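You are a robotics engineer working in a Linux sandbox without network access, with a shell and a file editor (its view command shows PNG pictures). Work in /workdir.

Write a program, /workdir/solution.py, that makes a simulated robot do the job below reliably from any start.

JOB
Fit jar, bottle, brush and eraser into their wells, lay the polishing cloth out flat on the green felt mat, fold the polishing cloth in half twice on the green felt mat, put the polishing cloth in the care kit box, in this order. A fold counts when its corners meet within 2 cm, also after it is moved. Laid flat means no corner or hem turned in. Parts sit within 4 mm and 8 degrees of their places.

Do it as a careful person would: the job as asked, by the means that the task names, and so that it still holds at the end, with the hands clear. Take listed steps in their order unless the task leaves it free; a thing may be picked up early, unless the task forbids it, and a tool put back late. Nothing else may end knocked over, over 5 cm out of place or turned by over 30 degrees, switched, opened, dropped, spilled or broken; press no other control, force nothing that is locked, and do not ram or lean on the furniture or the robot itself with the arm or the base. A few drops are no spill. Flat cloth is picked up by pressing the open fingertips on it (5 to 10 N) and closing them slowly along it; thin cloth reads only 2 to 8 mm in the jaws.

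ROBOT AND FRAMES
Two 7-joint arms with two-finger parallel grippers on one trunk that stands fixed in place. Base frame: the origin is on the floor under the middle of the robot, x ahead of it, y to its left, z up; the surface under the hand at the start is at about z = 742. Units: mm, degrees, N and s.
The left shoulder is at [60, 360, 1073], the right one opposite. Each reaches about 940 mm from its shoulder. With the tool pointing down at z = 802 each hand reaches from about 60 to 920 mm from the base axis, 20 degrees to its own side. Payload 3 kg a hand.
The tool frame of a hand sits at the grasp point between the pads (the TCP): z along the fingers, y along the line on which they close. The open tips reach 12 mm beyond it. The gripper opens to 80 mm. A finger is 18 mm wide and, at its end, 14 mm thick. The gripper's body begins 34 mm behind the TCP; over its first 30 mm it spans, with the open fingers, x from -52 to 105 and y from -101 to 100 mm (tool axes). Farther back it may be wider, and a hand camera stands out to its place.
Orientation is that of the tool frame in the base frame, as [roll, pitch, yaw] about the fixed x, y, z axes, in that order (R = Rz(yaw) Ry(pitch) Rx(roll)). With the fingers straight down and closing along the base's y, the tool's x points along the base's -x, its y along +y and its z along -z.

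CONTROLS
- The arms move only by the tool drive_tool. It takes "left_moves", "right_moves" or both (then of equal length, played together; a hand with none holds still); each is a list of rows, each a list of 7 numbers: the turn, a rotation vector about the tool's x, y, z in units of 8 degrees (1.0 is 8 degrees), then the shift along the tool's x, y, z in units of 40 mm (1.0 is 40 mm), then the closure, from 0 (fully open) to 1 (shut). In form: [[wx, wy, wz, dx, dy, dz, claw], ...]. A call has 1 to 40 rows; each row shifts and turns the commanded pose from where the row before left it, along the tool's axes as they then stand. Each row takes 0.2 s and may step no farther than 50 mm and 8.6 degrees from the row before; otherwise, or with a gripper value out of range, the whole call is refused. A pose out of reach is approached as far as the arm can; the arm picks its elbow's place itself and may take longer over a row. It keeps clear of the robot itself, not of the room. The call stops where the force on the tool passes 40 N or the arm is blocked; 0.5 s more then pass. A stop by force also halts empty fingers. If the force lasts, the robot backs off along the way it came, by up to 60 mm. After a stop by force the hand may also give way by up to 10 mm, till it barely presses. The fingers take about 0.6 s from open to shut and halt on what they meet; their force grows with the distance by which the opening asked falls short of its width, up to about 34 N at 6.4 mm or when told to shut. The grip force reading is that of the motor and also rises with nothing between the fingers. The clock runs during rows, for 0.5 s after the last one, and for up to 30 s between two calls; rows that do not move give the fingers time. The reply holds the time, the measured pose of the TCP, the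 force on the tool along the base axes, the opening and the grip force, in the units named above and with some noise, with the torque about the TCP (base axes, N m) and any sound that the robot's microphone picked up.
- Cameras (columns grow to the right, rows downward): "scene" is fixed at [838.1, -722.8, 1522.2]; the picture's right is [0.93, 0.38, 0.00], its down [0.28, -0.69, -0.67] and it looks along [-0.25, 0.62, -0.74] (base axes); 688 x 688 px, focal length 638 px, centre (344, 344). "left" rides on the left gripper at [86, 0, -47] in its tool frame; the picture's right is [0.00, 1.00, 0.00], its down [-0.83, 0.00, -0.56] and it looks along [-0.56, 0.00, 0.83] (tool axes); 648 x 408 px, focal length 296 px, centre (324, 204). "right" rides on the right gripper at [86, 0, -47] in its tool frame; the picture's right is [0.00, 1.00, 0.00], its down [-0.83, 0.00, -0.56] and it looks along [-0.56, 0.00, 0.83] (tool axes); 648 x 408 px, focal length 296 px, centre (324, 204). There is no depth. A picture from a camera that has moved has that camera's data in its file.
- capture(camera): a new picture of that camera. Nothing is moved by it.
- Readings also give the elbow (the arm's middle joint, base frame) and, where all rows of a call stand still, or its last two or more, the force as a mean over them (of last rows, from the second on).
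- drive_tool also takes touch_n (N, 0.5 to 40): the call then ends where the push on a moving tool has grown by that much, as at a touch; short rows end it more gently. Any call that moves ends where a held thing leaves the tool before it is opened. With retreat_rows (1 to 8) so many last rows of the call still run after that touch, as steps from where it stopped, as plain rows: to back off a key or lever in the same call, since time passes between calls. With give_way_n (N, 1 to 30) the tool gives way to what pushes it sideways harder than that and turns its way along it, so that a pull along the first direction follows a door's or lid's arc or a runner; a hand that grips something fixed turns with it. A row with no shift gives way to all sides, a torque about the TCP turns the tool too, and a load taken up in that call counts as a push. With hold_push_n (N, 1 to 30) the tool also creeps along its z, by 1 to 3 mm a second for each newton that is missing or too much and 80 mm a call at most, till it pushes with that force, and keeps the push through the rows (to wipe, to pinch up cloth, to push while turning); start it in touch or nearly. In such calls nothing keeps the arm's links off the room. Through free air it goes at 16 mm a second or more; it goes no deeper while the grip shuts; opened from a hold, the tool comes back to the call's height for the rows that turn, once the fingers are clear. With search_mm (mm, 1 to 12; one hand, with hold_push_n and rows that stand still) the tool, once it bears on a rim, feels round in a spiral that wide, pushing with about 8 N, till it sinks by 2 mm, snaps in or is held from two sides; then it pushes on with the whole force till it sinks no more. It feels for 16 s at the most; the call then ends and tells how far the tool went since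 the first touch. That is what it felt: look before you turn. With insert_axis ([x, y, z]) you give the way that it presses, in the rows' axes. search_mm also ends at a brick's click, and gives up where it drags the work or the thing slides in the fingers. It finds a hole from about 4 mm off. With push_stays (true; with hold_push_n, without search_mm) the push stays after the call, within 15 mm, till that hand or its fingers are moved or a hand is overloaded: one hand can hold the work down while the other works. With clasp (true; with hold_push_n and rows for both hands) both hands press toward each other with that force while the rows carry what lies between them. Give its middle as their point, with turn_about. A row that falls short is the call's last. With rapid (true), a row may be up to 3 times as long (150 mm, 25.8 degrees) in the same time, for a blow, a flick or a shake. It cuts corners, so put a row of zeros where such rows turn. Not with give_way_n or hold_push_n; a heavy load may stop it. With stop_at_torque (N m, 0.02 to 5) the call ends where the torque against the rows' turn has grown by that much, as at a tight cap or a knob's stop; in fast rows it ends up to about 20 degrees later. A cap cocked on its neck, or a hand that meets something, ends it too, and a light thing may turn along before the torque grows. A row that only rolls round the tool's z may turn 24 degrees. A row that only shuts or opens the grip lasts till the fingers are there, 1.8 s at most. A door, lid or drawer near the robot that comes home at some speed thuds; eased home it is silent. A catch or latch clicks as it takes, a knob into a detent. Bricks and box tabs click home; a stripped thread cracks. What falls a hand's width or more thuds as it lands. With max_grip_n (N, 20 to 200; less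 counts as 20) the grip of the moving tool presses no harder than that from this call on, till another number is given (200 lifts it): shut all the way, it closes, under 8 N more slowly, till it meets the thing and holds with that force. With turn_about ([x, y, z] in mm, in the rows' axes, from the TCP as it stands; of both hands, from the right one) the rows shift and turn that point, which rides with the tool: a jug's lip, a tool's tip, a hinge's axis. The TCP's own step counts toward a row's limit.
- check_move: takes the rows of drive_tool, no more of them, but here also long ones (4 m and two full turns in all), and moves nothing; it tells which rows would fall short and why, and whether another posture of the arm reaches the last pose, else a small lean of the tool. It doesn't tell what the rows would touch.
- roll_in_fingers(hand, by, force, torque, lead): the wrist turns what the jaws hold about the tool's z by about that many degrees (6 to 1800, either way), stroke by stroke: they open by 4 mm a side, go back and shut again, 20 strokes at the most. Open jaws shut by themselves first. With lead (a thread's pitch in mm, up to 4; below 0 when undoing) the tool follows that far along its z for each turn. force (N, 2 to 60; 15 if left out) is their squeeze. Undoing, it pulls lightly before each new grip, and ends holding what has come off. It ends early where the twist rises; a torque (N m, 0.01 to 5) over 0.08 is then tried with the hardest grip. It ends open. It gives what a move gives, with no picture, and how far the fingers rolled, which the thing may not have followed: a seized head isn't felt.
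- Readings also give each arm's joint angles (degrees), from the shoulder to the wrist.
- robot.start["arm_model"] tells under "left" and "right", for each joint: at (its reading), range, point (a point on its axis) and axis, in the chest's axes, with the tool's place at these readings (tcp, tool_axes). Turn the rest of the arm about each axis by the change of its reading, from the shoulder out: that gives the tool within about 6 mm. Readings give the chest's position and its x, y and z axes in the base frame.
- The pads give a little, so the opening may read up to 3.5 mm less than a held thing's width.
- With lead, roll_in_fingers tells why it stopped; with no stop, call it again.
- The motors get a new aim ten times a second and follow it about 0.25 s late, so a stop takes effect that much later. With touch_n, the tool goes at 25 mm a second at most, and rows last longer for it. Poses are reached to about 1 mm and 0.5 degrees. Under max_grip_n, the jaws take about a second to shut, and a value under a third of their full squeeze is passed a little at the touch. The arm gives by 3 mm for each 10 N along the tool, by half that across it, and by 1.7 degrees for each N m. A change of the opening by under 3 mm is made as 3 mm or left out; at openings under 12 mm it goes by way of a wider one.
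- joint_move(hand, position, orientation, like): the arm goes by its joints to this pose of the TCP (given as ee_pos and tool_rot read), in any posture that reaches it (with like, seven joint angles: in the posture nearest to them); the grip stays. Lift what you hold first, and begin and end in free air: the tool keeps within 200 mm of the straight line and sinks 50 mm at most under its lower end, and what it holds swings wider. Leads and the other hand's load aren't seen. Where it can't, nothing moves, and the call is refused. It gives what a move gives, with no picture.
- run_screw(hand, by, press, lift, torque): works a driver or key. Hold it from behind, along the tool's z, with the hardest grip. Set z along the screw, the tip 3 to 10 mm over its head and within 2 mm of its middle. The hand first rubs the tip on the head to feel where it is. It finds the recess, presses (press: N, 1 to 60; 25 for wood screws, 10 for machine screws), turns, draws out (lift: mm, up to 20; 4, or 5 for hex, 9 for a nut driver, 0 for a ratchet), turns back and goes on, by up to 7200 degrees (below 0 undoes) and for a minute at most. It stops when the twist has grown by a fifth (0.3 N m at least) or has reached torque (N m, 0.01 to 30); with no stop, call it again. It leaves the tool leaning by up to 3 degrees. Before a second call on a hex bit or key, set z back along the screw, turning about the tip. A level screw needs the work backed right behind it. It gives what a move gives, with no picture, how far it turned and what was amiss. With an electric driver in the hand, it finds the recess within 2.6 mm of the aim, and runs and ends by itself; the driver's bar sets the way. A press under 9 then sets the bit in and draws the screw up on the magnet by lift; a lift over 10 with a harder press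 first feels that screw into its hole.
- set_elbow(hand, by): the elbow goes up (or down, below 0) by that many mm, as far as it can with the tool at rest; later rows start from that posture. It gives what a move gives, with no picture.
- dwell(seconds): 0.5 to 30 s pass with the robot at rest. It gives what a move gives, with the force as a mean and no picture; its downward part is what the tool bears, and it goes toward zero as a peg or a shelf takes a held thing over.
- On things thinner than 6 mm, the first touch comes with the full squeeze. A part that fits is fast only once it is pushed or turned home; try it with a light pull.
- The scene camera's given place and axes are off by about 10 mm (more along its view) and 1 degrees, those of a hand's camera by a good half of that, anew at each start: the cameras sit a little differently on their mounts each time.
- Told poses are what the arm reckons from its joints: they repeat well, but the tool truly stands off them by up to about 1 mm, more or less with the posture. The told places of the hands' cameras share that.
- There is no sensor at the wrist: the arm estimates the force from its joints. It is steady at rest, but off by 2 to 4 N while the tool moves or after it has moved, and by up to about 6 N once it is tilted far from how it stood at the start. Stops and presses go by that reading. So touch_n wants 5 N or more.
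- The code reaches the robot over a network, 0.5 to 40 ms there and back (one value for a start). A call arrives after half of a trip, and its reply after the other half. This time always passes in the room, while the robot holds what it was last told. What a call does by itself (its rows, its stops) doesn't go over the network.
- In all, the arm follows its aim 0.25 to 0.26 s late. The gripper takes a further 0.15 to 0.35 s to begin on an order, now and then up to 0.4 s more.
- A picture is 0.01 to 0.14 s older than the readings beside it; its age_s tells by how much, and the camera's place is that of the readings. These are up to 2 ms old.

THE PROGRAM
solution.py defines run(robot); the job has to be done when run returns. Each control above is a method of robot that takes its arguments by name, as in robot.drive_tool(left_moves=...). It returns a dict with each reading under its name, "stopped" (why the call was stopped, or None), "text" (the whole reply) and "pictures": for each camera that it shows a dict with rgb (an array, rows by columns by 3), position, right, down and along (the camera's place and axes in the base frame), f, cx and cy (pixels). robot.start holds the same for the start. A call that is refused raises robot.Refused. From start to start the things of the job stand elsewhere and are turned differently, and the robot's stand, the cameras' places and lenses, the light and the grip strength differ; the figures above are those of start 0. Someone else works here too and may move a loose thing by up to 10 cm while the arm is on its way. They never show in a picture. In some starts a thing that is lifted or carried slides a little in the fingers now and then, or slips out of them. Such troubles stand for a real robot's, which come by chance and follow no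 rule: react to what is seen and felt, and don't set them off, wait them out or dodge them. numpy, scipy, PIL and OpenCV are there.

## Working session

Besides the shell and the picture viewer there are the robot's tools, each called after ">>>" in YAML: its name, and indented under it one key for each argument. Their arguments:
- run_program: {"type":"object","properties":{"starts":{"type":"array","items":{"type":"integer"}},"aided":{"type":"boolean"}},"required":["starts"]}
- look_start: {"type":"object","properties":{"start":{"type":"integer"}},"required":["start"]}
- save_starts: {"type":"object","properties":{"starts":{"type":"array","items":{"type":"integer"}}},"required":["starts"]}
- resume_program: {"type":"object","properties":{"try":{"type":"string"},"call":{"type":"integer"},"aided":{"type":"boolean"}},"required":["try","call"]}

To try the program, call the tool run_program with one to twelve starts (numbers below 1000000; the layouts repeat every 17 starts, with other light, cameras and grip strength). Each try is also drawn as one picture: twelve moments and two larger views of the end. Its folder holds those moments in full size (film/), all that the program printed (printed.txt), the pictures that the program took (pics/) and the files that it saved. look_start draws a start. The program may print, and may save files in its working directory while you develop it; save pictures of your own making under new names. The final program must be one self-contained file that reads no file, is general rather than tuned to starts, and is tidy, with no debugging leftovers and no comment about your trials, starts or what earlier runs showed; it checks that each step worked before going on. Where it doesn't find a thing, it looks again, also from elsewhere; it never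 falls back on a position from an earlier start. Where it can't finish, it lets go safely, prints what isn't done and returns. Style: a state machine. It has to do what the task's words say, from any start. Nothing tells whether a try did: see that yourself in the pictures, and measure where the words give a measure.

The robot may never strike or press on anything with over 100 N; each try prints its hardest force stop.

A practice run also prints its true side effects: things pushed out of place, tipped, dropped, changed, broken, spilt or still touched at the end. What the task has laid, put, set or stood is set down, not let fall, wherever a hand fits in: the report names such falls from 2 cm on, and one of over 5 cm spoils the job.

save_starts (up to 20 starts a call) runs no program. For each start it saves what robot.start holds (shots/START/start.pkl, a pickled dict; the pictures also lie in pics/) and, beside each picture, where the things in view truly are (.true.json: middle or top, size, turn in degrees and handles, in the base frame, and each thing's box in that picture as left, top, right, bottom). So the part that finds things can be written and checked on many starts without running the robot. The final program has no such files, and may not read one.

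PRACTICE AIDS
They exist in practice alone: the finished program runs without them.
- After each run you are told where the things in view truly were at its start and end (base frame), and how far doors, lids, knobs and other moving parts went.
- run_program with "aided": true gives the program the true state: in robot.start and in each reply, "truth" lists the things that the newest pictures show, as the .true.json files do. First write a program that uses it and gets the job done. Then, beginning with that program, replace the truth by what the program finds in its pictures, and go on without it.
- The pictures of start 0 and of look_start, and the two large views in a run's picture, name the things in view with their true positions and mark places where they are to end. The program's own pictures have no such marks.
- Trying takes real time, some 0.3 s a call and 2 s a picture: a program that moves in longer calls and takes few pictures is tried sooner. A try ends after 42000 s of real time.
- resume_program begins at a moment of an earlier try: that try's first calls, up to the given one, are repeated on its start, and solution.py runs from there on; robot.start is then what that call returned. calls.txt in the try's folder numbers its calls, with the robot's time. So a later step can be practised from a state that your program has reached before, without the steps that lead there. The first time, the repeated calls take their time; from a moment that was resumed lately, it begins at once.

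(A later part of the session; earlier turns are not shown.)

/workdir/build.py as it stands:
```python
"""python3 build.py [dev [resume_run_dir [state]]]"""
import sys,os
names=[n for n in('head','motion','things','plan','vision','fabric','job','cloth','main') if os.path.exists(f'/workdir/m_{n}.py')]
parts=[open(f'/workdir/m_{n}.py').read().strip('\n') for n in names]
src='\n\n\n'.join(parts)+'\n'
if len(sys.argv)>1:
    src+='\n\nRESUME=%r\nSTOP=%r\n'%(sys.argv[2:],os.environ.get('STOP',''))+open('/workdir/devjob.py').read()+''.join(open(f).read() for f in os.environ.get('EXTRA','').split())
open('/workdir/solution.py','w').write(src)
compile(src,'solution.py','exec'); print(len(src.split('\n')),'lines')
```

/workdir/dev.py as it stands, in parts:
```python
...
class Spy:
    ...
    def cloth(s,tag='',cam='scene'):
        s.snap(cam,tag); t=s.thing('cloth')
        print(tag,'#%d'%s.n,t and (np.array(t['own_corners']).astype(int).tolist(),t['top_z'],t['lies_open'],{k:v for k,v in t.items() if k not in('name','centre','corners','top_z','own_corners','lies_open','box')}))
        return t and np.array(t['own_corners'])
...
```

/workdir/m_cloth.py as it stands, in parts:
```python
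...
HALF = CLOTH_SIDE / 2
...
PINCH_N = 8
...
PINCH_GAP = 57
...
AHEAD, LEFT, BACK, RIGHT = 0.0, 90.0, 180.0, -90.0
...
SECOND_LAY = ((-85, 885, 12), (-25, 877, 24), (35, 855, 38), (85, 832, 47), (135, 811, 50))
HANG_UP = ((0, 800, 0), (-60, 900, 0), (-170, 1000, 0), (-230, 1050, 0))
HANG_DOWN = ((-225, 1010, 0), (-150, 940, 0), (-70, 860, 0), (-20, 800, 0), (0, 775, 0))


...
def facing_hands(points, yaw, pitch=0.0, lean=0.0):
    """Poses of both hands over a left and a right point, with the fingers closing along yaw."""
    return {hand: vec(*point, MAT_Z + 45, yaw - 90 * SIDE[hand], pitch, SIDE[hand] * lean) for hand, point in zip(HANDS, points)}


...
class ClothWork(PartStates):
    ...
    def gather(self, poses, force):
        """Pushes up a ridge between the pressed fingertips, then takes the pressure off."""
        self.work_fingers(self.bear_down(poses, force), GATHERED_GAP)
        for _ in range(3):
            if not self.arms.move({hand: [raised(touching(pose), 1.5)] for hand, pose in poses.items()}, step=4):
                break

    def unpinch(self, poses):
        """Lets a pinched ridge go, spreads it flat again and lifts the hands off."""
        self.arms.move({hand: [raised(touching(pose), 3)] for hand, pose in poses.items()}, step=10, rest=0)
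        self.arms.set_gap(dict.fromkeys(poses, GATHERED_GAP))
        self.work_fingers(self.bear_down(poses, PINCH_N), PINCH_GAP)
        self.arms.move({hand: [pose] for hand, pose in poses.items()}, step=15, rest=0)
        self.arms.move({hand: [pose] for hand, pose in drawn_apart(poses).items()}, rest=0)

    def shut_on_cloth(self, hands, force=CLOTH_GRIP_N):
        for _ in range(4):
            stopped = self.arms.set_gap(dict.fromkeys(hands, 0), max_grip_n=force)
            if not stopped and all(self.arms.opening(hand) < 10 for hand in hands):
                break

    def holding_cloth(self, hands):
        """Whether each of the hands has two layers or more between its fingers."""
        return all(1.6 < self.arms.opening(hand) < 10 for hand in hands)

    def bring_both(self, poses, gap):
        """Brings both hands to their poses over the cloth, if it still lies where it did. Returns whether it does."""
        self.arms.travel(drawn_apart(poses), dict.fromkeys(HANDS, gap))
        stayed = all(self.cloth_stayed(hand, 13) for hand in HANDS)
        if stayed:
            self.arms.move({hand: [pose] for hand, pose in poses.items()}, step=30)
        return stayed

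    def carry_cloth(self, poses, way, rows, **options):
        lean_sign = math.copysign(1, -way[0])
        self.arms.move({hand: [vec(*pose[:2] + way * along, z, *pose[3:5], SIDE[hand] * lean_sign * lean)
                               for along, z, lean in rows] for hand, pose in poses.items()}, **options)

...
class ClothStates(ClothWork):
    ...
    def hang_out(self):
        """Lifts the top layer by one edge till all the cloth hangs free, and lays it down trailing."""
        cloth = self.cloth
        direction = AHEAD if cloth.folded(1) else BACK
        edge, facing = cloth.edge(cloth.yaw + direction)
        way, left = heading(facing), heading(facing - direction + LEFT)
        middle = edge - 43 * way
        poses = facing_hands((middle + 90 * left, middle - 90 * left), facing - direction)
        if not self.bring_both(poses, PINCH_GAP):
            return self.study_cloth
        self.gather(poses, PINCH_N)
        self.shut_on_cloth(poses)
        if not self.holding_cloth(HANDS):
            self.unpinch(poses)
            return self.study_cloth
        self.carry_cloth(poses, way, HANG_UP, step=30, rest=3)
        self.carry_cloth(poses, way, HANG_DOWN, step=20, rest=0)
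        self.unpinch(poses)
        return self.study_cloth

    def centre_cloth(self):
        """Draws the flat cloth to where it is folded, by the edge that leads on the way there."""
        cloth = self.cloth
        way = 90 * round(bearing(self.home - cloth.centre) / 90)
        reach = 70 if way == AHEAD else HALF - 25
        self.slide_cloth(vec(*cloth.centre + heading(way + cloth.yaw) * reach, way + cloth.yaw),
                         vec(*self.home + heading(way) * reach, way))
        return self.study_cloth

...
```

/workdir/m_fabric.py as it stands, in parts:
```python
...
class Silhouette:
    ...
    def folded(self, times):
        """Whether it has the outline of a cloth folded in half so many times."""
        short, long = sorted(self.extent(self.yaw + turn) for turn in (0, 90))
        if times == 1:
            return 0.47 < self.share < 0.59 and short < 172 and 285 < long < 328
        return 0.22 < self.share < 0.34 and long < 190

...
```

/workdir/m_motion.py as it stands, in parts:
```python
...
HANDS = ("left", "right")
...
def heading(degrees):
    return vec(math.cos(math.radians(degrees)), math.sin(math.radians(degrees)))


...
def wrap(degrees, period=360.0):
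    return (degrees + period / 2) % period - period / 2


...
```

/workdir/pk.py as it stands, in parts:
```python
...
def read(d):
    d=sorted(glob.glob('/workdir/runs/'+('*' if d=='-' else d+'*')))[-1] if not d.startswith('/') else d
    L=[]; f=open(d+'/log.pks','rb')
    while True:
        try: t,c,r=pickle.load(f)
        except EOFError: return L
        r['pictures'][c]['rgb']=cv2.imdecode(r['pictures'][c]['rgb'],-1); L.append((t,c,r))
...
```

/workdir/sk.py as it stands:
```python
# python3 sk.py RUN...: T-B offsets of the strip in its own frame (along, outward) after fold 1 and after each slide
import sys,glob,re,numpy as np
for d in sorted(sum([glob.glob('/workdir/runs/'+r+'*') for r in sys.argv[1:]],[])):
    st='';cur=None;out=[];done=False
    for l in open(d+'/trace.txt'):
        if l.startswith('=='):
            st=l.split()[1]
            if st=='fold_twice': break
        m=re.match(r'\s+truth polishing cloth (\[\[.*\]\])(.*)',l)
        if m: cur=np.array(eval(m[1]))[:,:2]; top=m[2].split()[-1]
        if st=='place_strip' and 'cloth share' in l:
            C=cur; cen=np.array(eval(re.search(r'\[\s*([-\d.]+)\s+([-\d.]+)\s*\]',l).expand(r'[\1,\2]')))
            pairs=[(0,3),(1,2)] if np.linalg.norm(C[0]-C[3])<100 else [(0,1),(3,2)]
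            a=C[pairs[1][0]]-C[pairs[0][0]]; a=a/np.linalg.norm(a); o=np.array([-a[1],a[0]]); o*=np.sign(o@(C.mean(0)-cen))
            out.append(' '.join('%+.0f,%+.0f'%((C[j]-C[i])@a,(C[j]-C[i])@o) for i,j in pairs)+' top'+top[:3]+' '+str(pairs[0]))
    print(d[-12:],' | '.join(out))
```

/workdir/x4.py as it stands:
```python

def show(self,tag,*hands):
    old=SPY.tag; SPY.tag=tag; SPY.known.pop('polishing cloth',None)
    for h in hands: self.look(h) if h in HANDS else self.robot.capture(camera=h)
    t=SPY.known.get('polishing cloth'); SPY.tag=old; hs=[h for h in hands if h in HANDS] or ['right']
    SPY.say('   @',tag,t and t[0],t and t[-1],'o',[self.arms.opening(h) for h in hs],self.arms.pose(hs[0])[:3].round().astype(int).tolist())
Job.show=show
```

```bash
cd /workdir && python3 - <<'EOF'
s=open('m_cloth.py').read()
s=s.replace('''HANG_UP = ((0, 800, 0), (-60, 900, 0), (-170, 1000, 0), (-230, 1050, 0))
HANG_DOWN = ((-225, 1010, 0), (-150, 940, 0), (-70, 860, 0), (-20, 800, 0), (0, 775, 0))
''','''HANG_UP = ((-120, 980, 10), (-230, 1045, 25))
HANG_DOWN = ((-225, 1010, 25), (-150, 940, 20), (-70, 860, 10), (-20, 800, 0), (0, 775, 0))
''')
i=s.index('        direction = AHEAD if cloth.folded(1)'); j=s.index('    def centre_cloth')
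s=s[:i]+'''        direction = AHEAD if cloth.folded(1) else BACK
        edge, facing = cloth.edge(cloth.yaw + direction)
        taken, laid = edge - 43 * heading(facing), np.minimum(self.home + (HALF - 43) * heading(direction), 770)
        poses, ends = (facing_hands([middle + 90 * heading(yaw + side) for side in (LEFT, RIGHT)], yaw)
                       for middle, yaw in ((taken, wrap(facing - direction)), (laid, 0)))
        if not self.bring_both(poses, PINCH_GAP):
            return self.study_cloth
        self.gather(poses, PINCH_N)
        self.shut_on_cloth(poses)
        if not self.holding_cloth(HANDS):
            self.unpinch(poses)
            return self.study_cloth
        self.carry_cloth(poses, heading(direction), ((0, 800, 0), (-50, 880, 0)), step=22, rest=0)
        self.carry_cloth(ends, heading(direction), HANG_UP, step=30, rest=3)
        self.carry_cloth(ends, heading(direction), HANG_DOWN, step=20, rest=0)
        self.unpinch(ends)
        cloth.centre = self.home
        return self.study_cloth

'''+s[j:]
open('m_cloth.py','w').write(s)
EOF
EXTRA="x4.py x11.py" python3 build.py dev && python3 dry.py 097_start212 hang_out:fold_once 2>&1 | cut -c1-200 | sed -n 3,18p;  python3 dry.py 097_start212 hang_out:place_strip:90,645,30 2>&1 | cut -c1-200 | sed -n 3,18p; python3 dry.py 097_start212 square_packet:place_packet take_packet stow_packet | cut -c1-150
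```

```text
1874 lines
1 1 l [668, 81, 1030, -12, -10, 0] o80 reach 64 body 253 r [432, -440, 1000, 0, 0, 0] o80 reach 235 body 266
2 12 l [619, 172, 890, -92, 0, 0] o57 reach 78 body 182 r [607, -108, 890, 88, 0, 0] o57 reach 191 body 129
3 5 l [617, 122, 787, -92, 0, 0] o57 reach 183 body 79 r [610, -58, 787, 88, 0, 0] o57 reach 161 body 53
4 2 l [617, 122, 760, -92, 0, 0] o57 reach 178 body 52 r [610, -58, 760, 88, 0, 0] o57 reach 156 body 26
5 4 l [617, 122, 752, -92, 0, 0] o57 reach 176 body 44 r [610, -58, 752, 88, 0, 0] o57 reach 155 body 18
6 7 l [617, 122, 752, -92, 0, 0] o22 reach 176 body 44 r [610, -58, 752, 88, 0, 0] o22 reach 155 body 18
7 3 l [617, 122, 758, -92, 0, 0] o22 reach 177 body 47 r [610, -58, 758, 88, 0, 0] o22 reach 155 body 21
8 1 l [617, 122, 758, -92, 0, 0] o4 reach 177 body 50 r [610, -58, 758, 88, 0, 0] o4 reach 156 body 24
9 7 l [667, 122, 880, -92, 0, 0] o4 reach 142 body 71 r [660, -58, 880, 88, 0, 0] o4 reach 122 body 45
10 13 l [840, 119, 1045, -90, 0, 25] o4 reach 41 body 188 r [840, -61, 1045, 90, 0, -25] o4 reach 21 body 123
    ('hungup', 'left', 'scene')
11 20 l [610, 119, 775, -90, 0, 0] o4 reach 47 body 67 r [610, -61, 775, 90, 0, 0] o4 reach 26 body 41
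    ('hungdown', 'left')
12 2 l [610, 119, 760, -90, 0, 0] o4 reach 182 body 52 r [610, -61, 760, 90, 0, 0] o4 reach 157 body 26
13 1 l [610, 119, 760, -90, 0, 0] o22 reach 182 body 52 r [610, -61, 760, 90, 0, 0] o22 reach 157 body 26
14 1 l [610, 119, 760, -90, 0, 0] o22 reach 182 body 52 r [610, -61, 760, 90, 0, 0] o22 reach 157 body 26
1 4 l [719, 30, 889, -90, 0, 0] o80 reach 56 body 123 r [430, -440, 1002, 0, 0, -1] o80 reach 234 body 267
2 15 l [688, 145, 890, -68, 0, 0] o57 reach 62 body 155 r [794, -114, 890, 112, 0, 0] o57 reach 20 body 82
3 5 l [707, 99, 787, -68, 0, 0] o57 reach 91 body 79 r [775, -68, 787, 112, 0, 0] o57 reach 17 body 28
4 2 l [707, 99, 760, -68, 0, 0] o57 reach 87 body 51 r [775, -68, 760, 112, 0, 0] o57 reach 14 body 8
5 4 l [707, 99, 752, -68, 0, 0] o57 reach 86 body 44 r [775, -68, 752, 112, 0, 0] o57 reach 12 body 8
6 7 l [707, 99, 752, -68, 0, 0] o22 reach 86 body 44 r [775, -68, 752, 112, 0, 0] o22 reach 12 body 8
7 3 l [707, 99, 758, -68, 0, 0] o22 reach 86 body 47 r [775, -68, 758, 112, 0, 0] o22 reach 13 body 8
8 1 l [707, 99, 758, -68, 0, 0] o4 reach 87 body 50 r [775, -68, 758, 112, 0, 0] o4 reach 13 body 8
9 7 l [657, 99, 880, -68, 0, 0] o4 reach 90 body 71 r [725, -68, 880, 112, 0, 0] o4 reach 16 body 20
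10 13 l [540, 119, 1045, -90, 0, -25] o4 reach 109 body 188 r [540, -61, 1045, 90, 0, 25] o4 reach 73 body 94
    ('hungup', 'left', 'scene')
11 20 l [770, 119, 775, -90, 0, 0] o4 reach 38 body 67 r [770, -61, 775, 90, 0, 0] o4 reach 18 body 16
    ('hungdown', 'left')
12 2 l [770, 119, 760, -90, 0, 0] o4 reach 36 body 51 r [770, -61, 760, 90, 0, 0] o4 reach 15 body 15
13 1 l [770, 119, 760, -90, 0, 0] o22 reach 36 body 51 r [770, -61, 760, 90, 0, 0] o22 reach 15 body 15
14 1 l [770, 119, 760, -90, 0, 0] o22 reach 36 body 51 r [770, -61, 760, 90, 0, 0] o22 reach 15 body 15
VARIANT 9 (-4, 4)
== square_packet [633.2  40.4] 1.8476102352142334
1 4 l [695, 102, 890, 47, 0, 0] o80 reach 73 body 131
2 2 l [695, 101, 890, 47, 0, 0] o80 reach 72 body 172
3 3 l [695, 101, 850, 47, 0, 0] o80 reach 72 body 142
4 3 l [695, 101, 784, 47, 0, 0] o80 reach 72 body 76
5 3 l [695, 101, 759, 47, 0, 0] o80 reach 72 body 51
6 4 l [695, 101, 753, 47, 0, 0] o80 reach 72 body 45
7 8 l [695, 101, 753, 47, 0, 0] o40 reach 72 body 45
8 2 l [695, 101, 753, 47, 0, 0] o80 reach 72 body 45
9 10 l [695, 101, 753, 47, 0, 0] o30 reach 72 body 45
10 2 l [695, 101, 753, 47, 0, 0] o80 reach 72 body 45
11 12 l [695, 101, 753, 47, 0, 0] o20 reach 72 body 45
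12 2 l [695, 101, 753, 47, 0, 0] o80 reach 72 body 45
13 3 l [695, 101, 814, 47, 0, 0] o80 reach 72 body 65
-> <bound method ClothStates.take_packet of <solution.Job object at 0x7f81d11b38c0>>
== take_packet [632.   39.1] 1.7098139524459839
14 1 l [618, 33, 1030, -15, -20, 0] o80 reach 47 body 239
15 11 l [430, 420, 1000, 0, 0, 0] o80 reach 89 body 259
16 1 r [428, -440, 999, 0, 0, 0] o80 reach 234 body 265
17 12 r [583, -27, 890, 53, 0, 0] o80 reach 173 body 147
18 3 r [583, -27, 792, 53, 0, 0] o80 reach 169 body 58
19 3 r [583, -27, 760, 53, 0, 0] o80 reach 163 body 45
20 4 r [583, -27, 753, 53, 0, 0] o80 reach 162 body 45
21 12 r [583, -27, 753, 53, 0, 0] o22 reach 162 body 45
22 2 r [583, -27, 756, 53, 0, 0] o22 reach 163 body 45
23 1 r [583, -27, 756, 53, 0, 0] o4 reach 163 body 45
-> <bound method ClothStates.stow_packet of <solution.Job object at 0x7f81c5f5c550>>
== stow_packet [632.   39.1] 1.7098139524459839
24 34 r [722, -324, 819, 130, -15, 0] o4 reach 132 body 9
25 1 r [722, -324, 819, 130, -15, 0] o24 reach 143 body 9
26 7 r [739, -343, 894, 130, -15, 0] o24 reach 139 body 15
-> <bound method ClothStates.check_packet of <solution.Job object at 0x7f81c5f5ca50>>
```

>>> run_program:
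  starts: [221,222,223,224,225,226,227,228,229,230,231,232]
  aided: true

```text
start 221: the program ran to its end; ended at 432 s after 318 calls; force stops 0; side effects: none; picture: runs/099_start221/film.png
truly, at the start (base frame, mm): shoe cream jar middle [779.0, 175.0, 763.0], turned 117.0 degrees; sole wash bottle middle [700.0, -106.0, 788.0], turned -44.0 degrees; polish brush middle [730.0, 13.0, 760.0], turned -164.0 degrees; suede eraser middle [550.0, 39.0, 758.0], turned -73.0 degrees; polishing cloth middle [722.0, 337.0, 753.0], its own corners [[606.0, 411.0, 744.0], [550.0, 291.0, 743.0], [836.0, 297.0, 743.0], [887.0, 400.0, 749.0]], 40% lying open; green felt mat top [710.0, 35.0, 742.0], turned 90.0 degrees; care kit box top [616.0, -270.0, 746.0], turned -90.0 degrees; care kit box middle [655.0, -270.0, 755.0], turned -90.0 degrees
truly, at the end (base frame, mm): shoe cream jar middle [757.0, -204.0, 771.0], turned 88.0 degrees; sole wash bottle middle [757.0, -262.0, 796.0], turned -43.0 degrees; polish brush middle [773.0, -328.0, 768.0], turned -90.0 degrees; suede eraser middle [734.0, -327.0, 766.0], turned -90.0 degrees; polishing cloth middle [620.0, 64.0, 744.0], its own corners [[502.0, 201.0, 743.0], [604.0, -89.0, 743.0], [795.0, -46.0, 744.0], [713.0, 250.0, 744.0]], 86% lying open; green felt mat top [710.0, 35.0, 742.0], turned 90.0 degrees; care kit box top [616.0, -270.0, 746.0], turned -90.0 degrees; number one cube middle [580.0, 590.0, 754.0], turned -96.0 degrees; harbour style block middle [642.0, 595.0, 754.0], turned -87.0 degrees; dune style block middle [580.0, 680.0, 754.0], turned -90.0 degrees; care kit box middle [655.0, -270.0, 755.0], turned -90.0 degrees; number zero cube middle [642.0, 680.0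, 754.0], turned -82.0 degrees
VARIANT 221 (0, 0)
stand_part inspect_part smooth_cloth smooth_cloth centre_cloth fold_once hang_out smooth_cloth smooth_cloth smooth_cloth smooth_cloth smooth_cloth smooth_cloth smooth_cloth smooth_cloth smooth_cloth smooth_cloth Stopped: study_cloth does not succeed.
Not done: lay the cloth flat, fold it once, fold it a second time, put it in the box.

start 222: the program ran to its end; ended at 442 s after 296 calls; force stops 1, the hardest at 40 N; side effects: none; picture: runs/099_start222/film.png
truly, at the start (base frame, mm): shoe cream jar middle [771.0, 137.0, 763.0], turned 8.0 degrees; sole wash bottle middle [644.0, 92.0, 788.0], turned 176.0 degrees; polish brush middle [727.0, -63.0, 760.0], turned -42.0 degrees; suede eraser middle [636.0, -26.0, 758.0], turned 113.0 degrees; polishing cloth middle [732.0, 289.0, 753.0], its own corners [[635.0, 385.0, 744.0], [553.0, 282.0, 743.0], [834.0, 224.0, 743.0], [907.0, 314.0, 749.0]], 39% lying open; green felt mat top [710.0, 35.0, 742.0], turned 90.0 degrees; care kit box top [616.0, -270.0, 746.0], turned -90.0 degrees; number one cube middle [580.0, 590.0, 754.0], turned -96.0 degrees; harbour style block middle [642.0, 595.0, 754.0], turned -87.0 degrees; care kit box middle [655.0, -270.0, 755.0], turned -90.0 degrees; sale header middle [780.0, 610.0, 781.0], turned -90.0 degrees; header rack middle [780.0, 610.0, 750.0], turned -90.0 degrees; dune style block middle [580.0, 680.0, 754.0], turned -90.0 degrees; number zero cube middle [642.0, 680.0, 754.0], turned -82.0 degrees; meadow style block middle [704.0, 680.0, 754.0], turned -88.0 degrees
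truly, at the end (base frame, mm): shoe cream jar middle [757.0, -204.0, 771.0], turned -9.0 degrees; sole wash bottle middle [757.0, -262.0, 796.0], turned 176.0 degrees; polish brush middle [773.0, -327.0, 768.0], turned -91.0 degrees; suede eraser middle [734.0, -328.0, 766.0], turned 89.0 degrees; polishing cloth middle [625.0, -282.0, 754.0], its own corners [[563.0, -197.0, 747.0], [562.0, -198.0, 749.0], [543.0, -216.0, 747.0], [546.0, -234.0, 747.0]], 28% lying open; green felt mat top [710.0, 35.0, 742.0], turned 90.0 degrees; care kit box top [616.0, -268.0, 746.0], turned -91.0 degrees; number one cube middle [580.0, 590.0, 754.0], turned -96.0 degrees; harbour style block middle [642.0, 595.0, 754.0], turned -87.0 degrees; dune style block middle [580.0, 680.0, 754.0], turned -90.0 degrees; care kit box middle [655.0, -268.0, 755.0], turned -91.0 degrees; number zero cube middle [642.0, 680.0, 754.0], turned -82.0 degrees
VARIANT 222 (4, 4)
stand_part inspect_part smooth_cloth smooth_cloth centre_cloth fold_once fold_twice square_packet take_packet stow_packet check_packet check_parts Done.

start 223: the program ran to its end; ended at 575 s after 389 calls; force stops 0; side effects: none; picture: runs/099_start223/film.png
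truly, at the start (base frame, mm): shoe cream jar middle [651.0, -91.0, 763.0], turned 116.0 degrees; sole wash bottle middle [700.0, 81.0, 788.0], turned -176.0 degrees; polish brush middle [536.0, -148.0, 760.0], turned -88.0 degrees; suede eraser middle [670.0, -207.0, 758.0], turned -46.0 degrees; polishing cloth middle [694.0, 240.0, 753.0], its own corners [[586.0, 324.0, 744.0], [517.0, 210.0, 743.0], [804.0, 189.0, 743.0], [865.0, 286.0, 746.0]], 40% lying open; green felt mat top [710.0, -65.0, 742.0], turned 90.0 degrees; care kit box top [616.0, -370.0, 746.0], turned -90.0 degrees; care kit box middle [655.0, -370.0, 755.0], turned -90.0 degrees; harbour style block middle [642.0, 495.0, 754.0], turned -87.0 degrees; number one cube middle [580.0, 490.0, 754.0], turned -96.0 degrees; sale header middle [780.0, 510.0, 781.0], turned -90.0 degrees; header rack middle [780.0, 510.0, 750.0], turned -90.0 degrees
truly, at the end (base frame, mm): shoe cream jar middle [757.0, -304.0, 771.0], turned 117.0 degrees; sole wash bottle middle [758.0, -362.0, 796.0], turned -177.0 degrees; polish brush middle [774.0, -427.0, 768.0], turned -90.0 degrees; suede eraser middle [736.0, -428.0, 766.0], turned 90.0 degrees; polishing cloth middle [644.0, 142.0, 745.0], its own corners [[723.0, 295.0, 749.0], [720.0, 283.0, 743.0], [670.0, -20.0, 743.0], [677.0, -11.0, 747.0]], 53% lying open; green felt mat top [710.0, -65.0, 742.0], turned 90.0 degrees; care kit box top [616.0, -370.0, 746.0], turned -90.0 degrees; number one cube middle [580.0, 490.0, 754.0], turned -96.0 degrees; dune style block middle [580.0, 580.0, 754.0], turned -90.0 degrees; harbour style block middle [642.0, 495.0, 754.0], turned -87.0 degrees; number zero cube middle [642.0, 580.0, 754.0], turned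 -82.0 degrees; care kit box middle [655.0, -370.0, 755.0], turned -90.0 degrees; meadow style block middle [704.0, 580.0, 754.0], turned -88.0 degrees; sale header middle [780.0, 510.0, 781.0], turned -90.0 degrees; header rack middle [780.0, 510.0, 750.0], turned -90.0 degrees
VARIANT 223 (8, 8)
smooth_cloth smooth_cloth centre_cloth fold_once hang_out smooth_cloth smooth_cloth hang_out smooth_cloth smooth_cloth hang_out smooth_cloth centre_cloth fold_once smooth_cloth Stopped: study_cloth does not succeed.
Not done: lay the cloth flat, fold it once, fold it a second time, put it in the box.

start 224: the program ran to its end; ended at 395 s after 288 calls; force stops 0; side effects: none; picture: runs/099_start224/film.png
truly, at the start (base frame, mm): shoe cream jar middle [721.0, 160.0, 763.0], turned -170.0 degrees; sole wash bottle middle [563.0, -6.0, 788.0], turned 32.0 degrees; polish brush middle [727.0, 20.0, 760.0], turned -111.0 degrees; suede eraser middle [626.0, 75.0, 758.0], turned 134.0 degrees; polishing cloth middle [723.0, 269.0, 753.0], its own corners [[615.0, 352.0, 744.0], [546.0, 240.0, 743.0], [833.0, 218.0, 743.0], [892.0, 317.0, 747.0]], 38% lying open; green felt mat top [710.0, 35.0, 742.0], turned 90.0 degrees; care kit box top [616.0, -270.0, 746.0], turned -90.0 degrees; number one cube middle [580.0, 590.0, 754.0], turned -96.0 degrees; harbour style block middle [642.0, 595.0, 754.0], turned -87.0 degrees; care kit box middle [655.0, -270.0, 755.0], turned -90.0 degrees; dune style block middle [580.0, 680.0, 754.0], turned -90.0 degrees; sale header middle [780.0, 610.0, 781.0], turned -90.0 degrees; number zero cube middle [642.0, 680.0, 754.0], turned -82.0 degrees; header rack middle [780.0, 610.0, 750.0], turned -90.0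 degrees; meadow style block middle [704.0, 680.0, 754.0], turned -88.0 degrees
truly, at the end (base frame, mm): shoe cream jar middle [758.0, -205.0, 771.0], turned -170.0 degrees; sole wash bottle middle [757.0, -262.0, 796.0], turned 32.0 degrees; polish brush middle [774.0, -329.0, 768.0], turned -90.0 degrees; suede eraser middle [735.0, -329.0, 766.0], turned 90.0 degrees; polishing cloth middle [637.0, -283.0, 756.0], its own corners [[552.0, -217.0, 749.0], [561.0, -218.0, 751.0], [554.0, -226.0, 756.0], [555.0, -224.0, 747.0]], 26% lying open; green felt mat top [710.0, 35.0, 742.0], turned 90.0 degrees; care kit box top [616.0, -270.0, 746.0], turned -90.0 degrees; harbour style block middle [642.0, 595.0, 754.0], turned -87.0 degrees; care kit box middle [655.0, -270.0, 755.0], turned -90.0 degrees
VARIANT 224 (4, -4)
inspect_part smooth_cloth smooth_cloth centre_cloth fold_once fold_twice square_packet take_packet stow_packet check_packet Stopped: the cloth was not found.
Not done: put it in the box.

start 225: the program ran to its end; ended at 533 s after 393 calls; force stops 0; side effects: none; picture: runs/099_start225/film.png
truly, at the start (base frame, mm): shoe cream jar middle [574.0, 50.0, 763.0], turned 173.0 degrees; sole wash bottle middle [753.0, 34.0, 788.0], turned 107.0 degrees; polish brush middle [727.0, -106.0, 760.0], turned 113.0 degrees; suede eraser middle [575.0, -182.0, 758.0], turned 45.0 degrees; polishing cloth middle [705.0, 216.0, 753.0], its own corners [[593.0, 294.0, 744.0], [530.0, 177.0, 743.0], [818.0, 170.0, 743.0], [873.0, 269.0, 750.0]], 38% lying open; green felt mat top [710.0, -65.0, 742.0], turned 90.0 degrees; care kit box top [616.0, -370.0, 746.0], turned -90.0 degrees; care kit box middle [655.0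, -370.0, 755.0], turned -90.0 degrees; number one cube middle [580.0, 490.0, 754.0], turned -96.0 degrees; harbour style block middle [642.0, 495.0, 754.0], turned -87.0 degrees
truly, at the end (base frame, mm): shoe cream jar middle [758.0, -304.0, 771.0], turned -175.0 degrees; sole wash bottle middle [758.0, -362.0, 796.0], turned 107.0 degrees; polish brush middle [774.0, -427.0, 768.0], turned 90.0 degrees; suede eraser middle [735.0, -427.0, 766.0], turned 90.0 degrees; polishing cloth middle [613.0, -14.0, 751.0], its own corners [[712.0, 33.0, 743.0], [722.0, -2.0, 750.0], [679.0, 62.0, 743.0], [663.0, 76.0, 743.0]], 33% lying open; green felt mat top [710.0, -65.0, 742.0], turned 90.0 degrees; care kit box top [616.0, -370.0, 746.0], turned -90.0 degrees; number one cube middle [580.0, 490.0, 754.0], turned -96.0 degrees; dune style block middle [580.0, 580.0, 754.0], turned -90.0 degrees; harbour style block middle [642.0, 495.0, 754.0], turned -87.0 degrees; number zero cube middle [642.0, 580.0, 754.0], turned -82.0 degrees; care kit box middle [655.0, -370.0, 755.0], turned -90.0 degrees; sale header middle [780.0, 510.0, 781.0], turned -90.0 degrees
VARIANT 225 (-4, 4)
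inspect_part stand_part inspect_part smooth_cloth smooth_cloth centre_cloth fold_once hang_out smooth_cloth smooth_cloth smooth_cloth smooth_cloth smooth_cloth centre_cloth fold_once fold_twice square_packet Stopped: the second fold is not neat.
Not done: fold it a second time, put it in the box.

start 226: the program ran to its end; ended at 392 s after 288 calls; force stops 0; side effects: none; picture: runs/099_start226/film.png
truly, at the start (base frame, mm): shoe cream jar middle [588.0, 87.0, 763.0], turned 40.0 degrees; sole wash bottle middle [768.0, -9.0, 788.0], turned -25.0 degrees; polish brush middle [497.0, -53.0, 760.0], turned 88.0 degrees; suede eraser middle [638.0, 172.0, 758.0], turned -173.0 degrees; polishing cloth middle [704.0, 322.0, 753.0], its own corners [[604.0, 415.0, 744.0], [526.0, 306.0, 743.0], [809.0, 261.0, 743.0], [877.0, 353.0, 747.0]], 39% lying open; green felt mat top [710.0, 35.0, 742.0], turned 90.0 degrees; care kit box top [616.0, -270.0, 746.0], turned -90.0 degrees; care kit box middle [655.0, -270.0, 755.0], turned -90.0 degrees; number one cube middle [580.0, 590.0, 754.0], turned -96.0 degrees; harbour style block middle [642.0, 595.0, 754.0], turned -87.0 degrees; sale header middle [780.0, 610.0, 781.0], turned -90.0 degrees; header rack middle [780.0, 610.0, 750.0], turned -90.0 degrees
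truly, at the end (base frame, mm): shoe cream jar middle [757.0, -204.0, 771.0], turned 40.0 degrees; sole wash bottle middle [758.0, -262.0, 796.0], turned -25.0 degrees; polish brush middle [775.0, -327.0, 768.0], turned 90.0 degrees; suede eraser middle [735.0, -328.0, 766.0], turned 90.0 degrees; polishing cloth middle [622.0, -282.0, 753.0], its own corners [[550.0, -196.0, 750.0], [568.0, -196.0, 748.0], [549.0, -210.0, 751.0], [550.0, -212.0, 747.0]], 28% lying open; green felt mat top [710.0, 35.0, 742.0], turned 90.0 degrees; care kit box top [616.0, -270.0, 746.0], turned -90.0 degrees; number one cube middle [580.0, 590.0, 754.0], turned -96.0 degrees; harbour style block middle [642.0, 595.0, 754.0], turned -87.0 degrees; dune style block middle [580.0, 680.0, 754.0], turned -90.0 degrees; care kit box middle [655.0, -270.0, 755.0], turned -90.0 degrees; number zero cube middle [642.0, 680.0, 754.0], turned -82.0 degrees
VARIANT 226 (0, 0)
smooth_cloth smooth_cloth centre_cloth fold_once fold_twice square_packet take_packet stow_packet check_packet check_parts Done.

start 227: the program ran to its end; ended at 531 s after 376 calls; force stops 0; side effects: none; picture: runs/099_start227/film.png
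truly, at the start (base frame, mm): shoe cream jar middle [612.0, 60.0, 763.0], turned 175.0 degrees; sole wash bottle middle [605.0, -69.0, 788.0], turned 27.0 degrees; polish brush middle [724.0, -10.0, 760.0], turned 103.0 degrees; suede eraser middle [579.0, -191.0, 758.0], turned 137.0 degrees; polishing cloth middle [695.0, 200.0, 753.0], its own corners [[602.0, 300.0, 744.0], [516.0, 198.0, 743.0], [795.0, 133.0, 743.0], [871.0, 218.0, 750.0]], 39% lying open; green felt mat top [710.0, -65.0, 742.0], turned 90.0 degrees; care kit box top [616.0, -370.0, 746.0], turned -90.0 degrees; care kit box middle [655.0, -370.0, 755.0], turned -90.0 degrees; number one cube middle [580.0, 490.0, 754.0], turned -96.0 degrees; harbour style block middle [642.0, 495.0, 754.0], turned -87.0 degrees
truly, at the end (base frame, mm): shoe cream jar middle [757.0, -304.0, 771.0], turned 176.0 degrees; sole wash bottle middle [758.0, -363.0, 796.0], turned 23.0 degrees; polish brush middle [774.0, -428.0, 768.0], turned 90.0 degrees; suede eraser middle [735.0, -429.0, 766.0], turned -90.0 degrees; polishing cloth middle [679.0, -56.0, 745.0], its own corners [[742.0, 94.0, 743.0], [720.0, -212.0, 743.0], [724.0, -204.0, 759.0], [745.0, 96.0, 748.0]], 49% lying open; green felt mat top [710.0, -65.0, 742.0], turned 90.0 degrees; care kit box top [616.0, -370.0, 746.0], turned -90.0 degrees; number one cube middle [580.0, 490.0, 754.0], turned -96.0 degrees; harbour style block middle [642.0, 495.0, 754.0], turned -87.0 degrees; care kit box middle [655.0, -370.0, 755.0], turned -90.0 degrees; sale header middle [780.0, 510.0, 781.0], turned -90.0 degrees; header rack middle [780.0, 510.0, 750.0], turned -90.0 degrees
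VARIANT 227 (12, 12)
stand_part inspect_part search_part smooth_cloth smooth_cloth centre_cloth fold_once hang_out smooth_cloth smooth_cloth smooth_cloth smooth_cloth smooth_cloth smooth_cloth smooth_cloth smooth_cloth smooth_cloth smooth_cloth Stopped: study_cloth does not succeed.
Not done: lay the cloth flat, fold it once, fold it a second time, put it in the box.

start 228: the program ran to its end; ended at 376 s after 261 calls; force stops 0; side effects: none; picture: runs/099_start228/film.png
truly, at the start (base frame, mm): shoe cream jar middle [579.0, 15.0, 763.0], turned 118.0 degrees; sole wash bottle middle [666.0, -115.0, 788.0], turned -130.0 degrees; polish brush middle [592.0, -186.0, 760.0], turned 101.0 degrees; suede eraser middle [764.0, -23.0, 758.0], turned 144.0 degrees; polishing cloth middle [734.0, 223.0, 753.0], its own corners [[631.0, 314.0, 744.0], [555.0, 206.0, 743.0], [839.0, 164.0, 743.0], [907.0, 258.0, 749.0]], 39% lying open; green felt mat top [710.0, -65.0, 742.0], turned 90.0 degrees; care kit box top [616.0, -370.0, 746.0], turned -90.0 degrees; care kit box middle [655.0, -370.0, 755.0], turned -90.0 degrees; number one cube middle [580.0, 490.0, 754.0], turned -96.0 degrees; harbour style block middle [642.0, 495.0, 754.0], turned -87.0 degrees
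truly, at the end (base frame, mm): shoe cream jar middle [758.0, -303.0, 771.0], turned 118.0 degrees; sole wash bottle middle [757.0, -361.0, 796.0], turned -130.0 degrees; polish brush middle [773.0, -428.0, 768.0], turned 89.0 degrees; suede eraser middle [735.0, -427.0, 766.0], turned 90.0 degrees; polishing cloth middle [622.0, -378.0, 754.0], its own corners [[557.0, -295.0, 749.0], [560.0, -296.0, 752.0], [544.0, -309.0, 747.0], [560.0, -305.0, 747.0]], 27% lying open; green felt mat top [710.0, -65.0, 742.0], turned 90.0 degrees; care kit box top [616.0, -370.0, 746.0], turned -90.0 degrees; number one cube middle [580.0, 490.0, 754.0], turned -96.0 degrees; harbour style block middle [642.0, 495.0, 754.0], turned -87.0 degrees; care kit box middle [655.0, -370.0, 755.0], turned -90.0 degrees; sale header middle [780.0, 510.0, 781.0], turned -90.0 degrees; header rack middle [780.0, 510.0, 750.0], turned -90.0 degrees
VARIANT 228 (0, 0)
smooth_cloth smooth_cloth centre_cloth fold_once fold_twice square_packet take_packet stow_packet check_packet check_parts Done.

start 229: the program ran to its end; ended at 521 s after 360 calls; force stops 1, the hardest at 40 N; side effects: none; picture: runs/099_start229/film.png
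truly, at the start (base frame, mm): shoe cream jar middle [708.0, 9.0, 763.0], turned -91.0 degrees; sole wash bottle middle [650.0, 121.0, 788.0], turned -131.0 degrees; polish brush middle [580.0, 39.0, 760.0], turned 120.0 degrees; suede eraser middle [791.0, -45.0, 758.0], turned 76.0 degrees; polishing cloth middle [785.0, 337.0, 753.0], its own corners [[663.0, 399.0, 744.0], [617.0, 274.0, 743.0], [902.0, 307.0, 743.0], [945.0, 412.0, 750.0]], 39% lying open; green felt mat top [760.0, 35.0, 742.0], turned 90.0 degrees; care kit box top [666.0, -270.0, 746.0], turned -90.0 degrees; care kit box middle [705.0, -270.0, 755.0], turned -90.0 degrees
truly, at the end (base frame, mm): shoe cream jar middle [808.0, -204.0, 771.0], turned -36.0 degrees; sole wash bottle middle [808.0, -262.0, 796.0], turned -131.0 degrees; polish brush middle [824.0, -327.0, 768.0], turned 90.0 degrees; suede eraser middle [785.0, -328.0, 766.0], turned 90.0 degrees; polishing cloth middle [686.0, -279.0, 753.0], its own corners [[633.0, -187.0, 747.0], [637.0, -185.0, 749.0], [632.0, -188.0, 753.0], [626.0, -205.0, 747.0]], 28% lying open; green felt mat top [760.0, 35.0, 742.0], turned 90.0 degrees; care kit box top [666.0, -270.0, 746.0], turned -90.0 degrees; care kit box middle [705.0, -270.0, 755.0], turned -90.0 degrees
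VARIANT 229 (4, 4)
inspect_part smooth_cloth smooth_cloth centre_cloth fold_once hang_out smooth_cloth smooth_cloth centre_cloth fold_once fold_twice square_packet take_packet stow_packet check_packet Stopped: the cloth was not found.
Not done: put it in the box.

start 230: the program ran to its end; ended at 310 s after 226 calls; force stops 0; side effects: none; picture: runs/099_start230/film.png
truly, at the start (base frame, mm): shoe cream jar middle [517.0, 17.0, 763.0], turned 84.0 degrees; sole wash bottle middle [618.0, -121.0, 788.0], turned 137.0 degrees; polish brush middle [494.0, -106.0, 760.0], turned -112.0 degrees; suede eraser middle [749.0, -63.0, 758.0], turned -33.0 degrees; polishing cloth middle [725.0, 167.0, 753.0], its own corners [[631.0, 265.0, 744.0], [546.0, 163.0, 743.0], [826.0, 99.0, 743.0], [900.0, 189.0, 748.0]], 39% lying open; green felt mat top [710.0, -115.0, 742.0], turned 90.0 degrees; care kit box top [616.0, -420.0, 746.0], turned -90.0 degrees; care kit box middle [655.0, -420.0, 755.0], turned -90.0 degrees; number one cube middle [580.0, 440.0, 754.0], turned -96.0 degrees; harbour style block middle [642.0, 445.0, 754.0], turned -87.0 degrees; sale header middle [780.0, 460.0, 781.0], turned -90.0 degrees
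truly, at the end (base frame, mm): shoe cream jar middle [758.0, -354.0, 771.0], turned 84.0 degrees; sole wash bottle middle [758.0, -411.0, 796.0], turned 137.0 degrees; polish brush middle [774.0, -477.0, 768.0], turned -91.0 degrees; suede eraser middle [735.0, -478.0, 766.0], turned -90.0 degrees; polishing cloth middle [586.0, -9.0, 752.0], its own corners [[684.0, 39.0, 743.0], [695.0, -5.0, 747.0], [655.0, 65.0, 744.0], [641.0, 76.0, 743.0]], 32% lying open; green felt mat top [710.0, -115.0, 742.0], turned 90.0 degrees; care kit box top [616.0, -420.0, 746.0], turned -90.0 degrees; number one cube middle [580.0, 440.0, 754.0], turned -96.0 degrees; dune style block middle [580.0, 530.0, 754.0], turned -90.0 degrees; harbour style block middle [642.0, 445.0, 754.0], turned -87.0 degrees; number zero cube middle [642.0, 530.0, 754.0], turned -82.0 degrees; care kit box middle [655.0, -420.0, 755.0], turned -90.0 degrees; meadow style block middle [704.0, 530.0, 754.0], turned -88.0 degrees; sale header middle [780.0, 460.0, 781.0], turned -90.0 degrees; header rack middle [780.0, 460.0, 750.0], turned -90.0 degrees
VARIANT 230 (8, 8)
smooth_cloth smooth_cloth centre_cloth fold_once fold_twice square_packet Stopped: the second fold is not neat.
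Not done: fold it a second time, put it in the box.

start 231: the program ran to its end; ended at 169 s after 128 calls; force stops 0; side effects: none; picture: runs/099_start231/film.png
truly, at the start (base frame, mm): shoe cream jar middle [737.0, -102.0, 763.0], turned 55.0 degrees; sole wash bottle middle [649.0, -152.0, 788.0], turned -33.0 degrees; polish brush middle [583.0, -143.0, 760.0], turned -86.0 degrees; suede eraser middle [587.0, -61.0, 758.0], turned -165.0 degrees; polishing cloth middle [727.0, 243.0, 753.0], its own corners [[623.0, 332.0, 744.0], [550.0, 220.0, 743.0], [834.0, 187.0, 743.0], [899.0, 280.0, 749.0]], 39% lying open; green felt mat top [710.0, -15.0, 742.0], turned 90.0 degrees; care kit box top [616.0, -320.0, 746.0], turned -90.0 degrees; care kit box middle [655.0, -320.0, 755.0], turned -90.0 degrees
truly, at the end (base frame, mm): shoe cream jar middle [758.0, -254.0, 771.0], turned 54.0 degrees; sole wash bottle middle [758.0, -311.0, 796.0], turned -34.0 degrees; polish brush middle [773.0, -378.0, 768.0], turned -90.0 degrees; suede eraser middle [739.0, -377.0, 773.0], turned 90.0 degrees; polishing cloth middle [727.0, 243.0, 753.0], its own corners [[623.0, 332.0, 744.0], [550.0, 220.0, 743.0], [834.0, 187.0, 743.0], [899.0, 280.0, 749.0]], 39% lying open; green felt mat top [710.0, -15.0, 742.0], turned 90.0 degrees; care kit box top [616.0, -320.0, 746.0], turned -90.0 degrees; number one cube middle [580.0, 540.0, 754.0], turned -96.0 degrees; harbour style block middle [642.0, 545.0, 754.0], turned -87.0 degrees; dune style block middle [580.0, 630.0, 754.0], turned -90.0 degrees; care kit box middle [655.0, -320.0, 755.0], turned -90.0 degrees; meadow style block middle [704.0, 630.0, 754.0], turned -88.0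 degrees; sale header middle [780.0, 560.0, 781.0], turned -90.0 degrees
VARIANT 231 (8, 0)
inspect_part inspect_part Stopped: no hand can take the eraser.
Not done: fit the eraser, lay the cloth flat, fold it once, fold it a second time, put it in the box.

start 232: the program ran to its end; ended at 420 s after 306 calls; force stops 0; side effects: none; picture: runs/099_start232/film.png
truly, at the start (base frame, mm): shoe cream jar middle [764.0, -85.0, 763.0], turned 102.0 degrees; sole wash bottle middle [612.0, 65.0, 788.0], turned -176.0 degrees; polish brush middle [702.0, -7.0, 760.0], turned -34.0 degrees; suede eraser middle [555.0, 121.0, 758.0], turned -164.0 degrees; polishing cloth middle [719.0, 317.0, 753.0], its own corners [[605.0, 393.0, 744.0], [543.0, 277.0, 743.0], [832.0, 273.0, 743.0], [884.0, 377.0, 748.0]], 39% lying open; green felt mat top [710.0, 35.0, 742.0], turned 90.0 degrees; care kit box top [616.0, -270.0, 746.0], turned -90.0 degrees; care kit box middle [655.0, -270.0, 755.0], turned -90.0 degrees; number one cube middle [580.0, 590.0, 754.0], turned -96.0 degrees; harbour style block middle [642.0, 595.0, 754.0], turned -87.0 degrees; sale header middle [780.0, 610.0, 781.0], turned -90.0 degrees
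truly, at the end (base frame, mm): shoe cream jar middle [758.0, -205.0, 771.0], turned 102.0 degrees; sole wash bottle middle [758.0, -262.0, 796.0], turned -176.0 degrees; polish brush middle [773.0, -327.0, 768.0], turned -90.0 degrees; suede eraser middle [736.0, -328.0, 766.0], turned 90.0 degrees; polishing cloth middle [679.0, -31.0, 744.0], its own corners [[838.0, -105.0, 743.0], [530.0, -111.0, 743.0], [519.0, -74.0, 744.0], [825.0, -108.0, 744.0]], 53% lying open; green felt mat top [710.0, 35.0, 742.0], turned 90.0 degrees; care kit box top [616.0, -270.0, 746.0], turned -90.0 degrees; number one cube middle [580.0, 590.0, 754.0], turned -96.0 degrees; harbour style block middle [642.0, 595.0, 754.0], turned -87.0 degrees; dune style block middle [580.0, 680.0, 754.0], turned -90.0 degrees; care kit box middle [655.0, -270.0, 755.0], turned -90.0 degrees; number zero cube middle [642.0, 680.0, 754.0], turned -82.0 degrees
VARIANT 232 (0, 8)
smooth_cloth smooth_cloth centre_cloth fold_once smooth_cloth smooth_cloth smooth_cloth smooth_cloth smooth_cloth smooth_cloth smooth_cloth smooth_cloth smooth_cloth smooth_cloth Stopped: study_cloth does not succeed.
Not done: lay the cloth flat, fold it once, fold it a second time, put it in the box.
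```

```bash
cd /workdir && python3 sk.py 099 && python3 fs.py 099 2>&1 | cut -c1-120
```

```text
099_start221 
099_start222 -5,+7 -4,+2 top762 (0, 3) | -5,+7 -4,+3 top762 (0, 3)
099_start223 +13,-8 +7,-5 top761 (0, 1)
099_start224 -6,+5 -4,+2 top762 (0, 3) | -6,+5 -4,+3 top762 (0, 3)
099_start225 -0,-2 -2,+2 top762 (0, 3) | +0,-3 -2,+2 top762 (0, 3)
099_start226 -8,+5 -3,+2 top762 (0, 3) | -8,+5 -3,+2 top762 (0, 3)
099_start227 
099_start228 -7,+7 -4,+2 top762 (0, 3) | -7,+6 -5,+2 top762 (0, 3)
099_start229 +0,+0 -1,+2 top762 (0, 3) | +0,+0 -2,+3 top762 (0, 3)
099_start230 -5,+8 -3,+2 top762 (0, 3) | -6,+8 -3,+2 top763 (0, 3)
099_start231 
099_start232 +11,+6 +12,-43 top760 (0, 3)
221  (0, 0)
222  (4, 4)
   strip   c0 517,94 | 304,-2,2 300,1,3 -5,7,2  
   Dlift   c0 530,93 | 278,-9,3 265,0,3 7,11,1  o [2.6, 3.4
   hang    c0 752,62 | 3,-4,1 34,22,18 5,30,14 M43 
   over    c0 683,54 | 3,8,3 -24,38,3 -41,54,1 M67 
   after   c0 683,55 | 3,7,2 -23,39,1 -39,53,1 M65 
      ! take_packet n=12 {'max_grip_n': 200} stopped in row 2 (right hand): the force on the tool passed its limit at 40
   take_   c0 676,79 | -1,4,2 -24,30,1 -37,39,1 M53 
   check   c0 563,-197 | -1,-1,7 -20,-19,5 -17,-37,5 M40 
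223  (8, 8)
224  (4, -4)
   strip   c0 521,98 | 303,-8,2 299,-5,2 -6,5,2  
   Dlift   c0 542,102 | 262,-14,2 255,-10,3 -3,5,2  o [3.1, 3.5
   hang    c0 781,84 | 27,-3,20 32,11,33 -10,6,13 M46 
   over    c0 662,82 | -2,5,5 -11,16,6 -5,6,1 M19 
   after   c0 659,82 | 0,3,5 -7,14,6 -4,6,1 M15 
   take_   c0 658,90 | -2,-2,5 -6,8,8 -4,-2,1 M12 
225  (-4, 4)
   strip   c0 513,75 | 308,-7,2 306,-5,3 0,-3,6  
   Dlift   c0 521,69 | 288,-12,2 277,-4,3 17,9,4  o [2.6, 2.7
   hang    c0 715,42 | 34,-21,1 79,19,20 20,28,17 M83 
      ! fold_twice (row 17: the arm would meet the other arm; short by 8.0 mm and 0.0 deg
   over    c0 714,33 | 9,-35,8 -33,31,2 -49,44,1 M98 
   after   c0 712,33 | 10,-35,8 -33,29,1 -49,43,1 M98 
226  (0, 0)
   strip   c0 522,98 | 302,-3,2 299,-1,5 -8,5,2  
   Dlift   c0 543,104 | 260,-11,2 256,-8,5 -5,4,2  o [3.3, 3.1
   hang    c0 773,98 | 34,-17,14 36,3,34 -9,-2,15 M49 
   over    c0 654,103 | 8,-17,6 -12,4,4 -10,5,1 M29 
   after   c0 653,103 | 10,-18,6 -9,3,4 -9,5,1 M30 
   take_   c0 660,106 | 0,-24,2 -11,-6,6 -14,-4,1 M24 
   check   c0 550,-196 | 18,0,6 -1,-14,9 0,-16,5 M24 
227  (12, 12)
228  (0, 0)
   strip   c0 523,69 | 303,-4,2 298,-2,3 -7,6,2  
   Dlift   c0 547,79 | 259,-14,2 252,-10,3 -4,8,2  o [3.1, 3.4
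   hang    c0 775,69 | 34,-16,14 44,-3,35 -13,1,14 M60 
   over    c0 664,61 | 4,-3,6 -16,16,5 -5,6,1 M27 
   after   c0 664,61 | 4,-4,6 -15,15,3 -5,6,1 M27 
   take_   c0 663,67 | -2,-7,6 -15,7,1 -5,-2,1 M19 
   check   c0 557,-295 | 3,-1,10 -13,-14,5 3,-10,5 M21 
229  (4, 4)
   strip   c0 561,99 | 309,-4,2 307,-1,3 0,0,4  
   Dlift   c0 583,110 | 264,-11,2 257,-8,3 2,-3,3  o [3.5, 2.3
   hang    c0 824,100 | 17,-5,14 24,-4,25 -13,-8,15 M38 
   over    c0 710,92 | 2,0,4 -10,7,6 -18,2,1 M20 
   after   c0 710,93 | 3,0,4 -8,7,6 -18,2,1 M21 
      ! take_packet  n=12 {'max_grip_n': 200} stopped in row 10 (right hand): the force on the tool passed its limit at 
   take_   c0 711,94 | 0,-2,3 -6,2,12 -18,-2,1 M18 
230  (8, 8)
   strip   c0 518,68 | 302,-1,2 299,1,3 -6,8,2  
   Dlift   c0 524,66 | 285,-13,2 273,-3,3 13,11,1  o [2.7, 2.9
   hang    c0 738,49 | 25,-33,1 50,6,18 15,18,16 M54 
   over    c0 684,39 | 12,-44,5 -30,24,2 -43,37,1 M97 
   after   c0 684,39 | 11,-44,5 -29,26,2 -43,37,1 M97 
231  (8, 0)
232  (0, 8)
```

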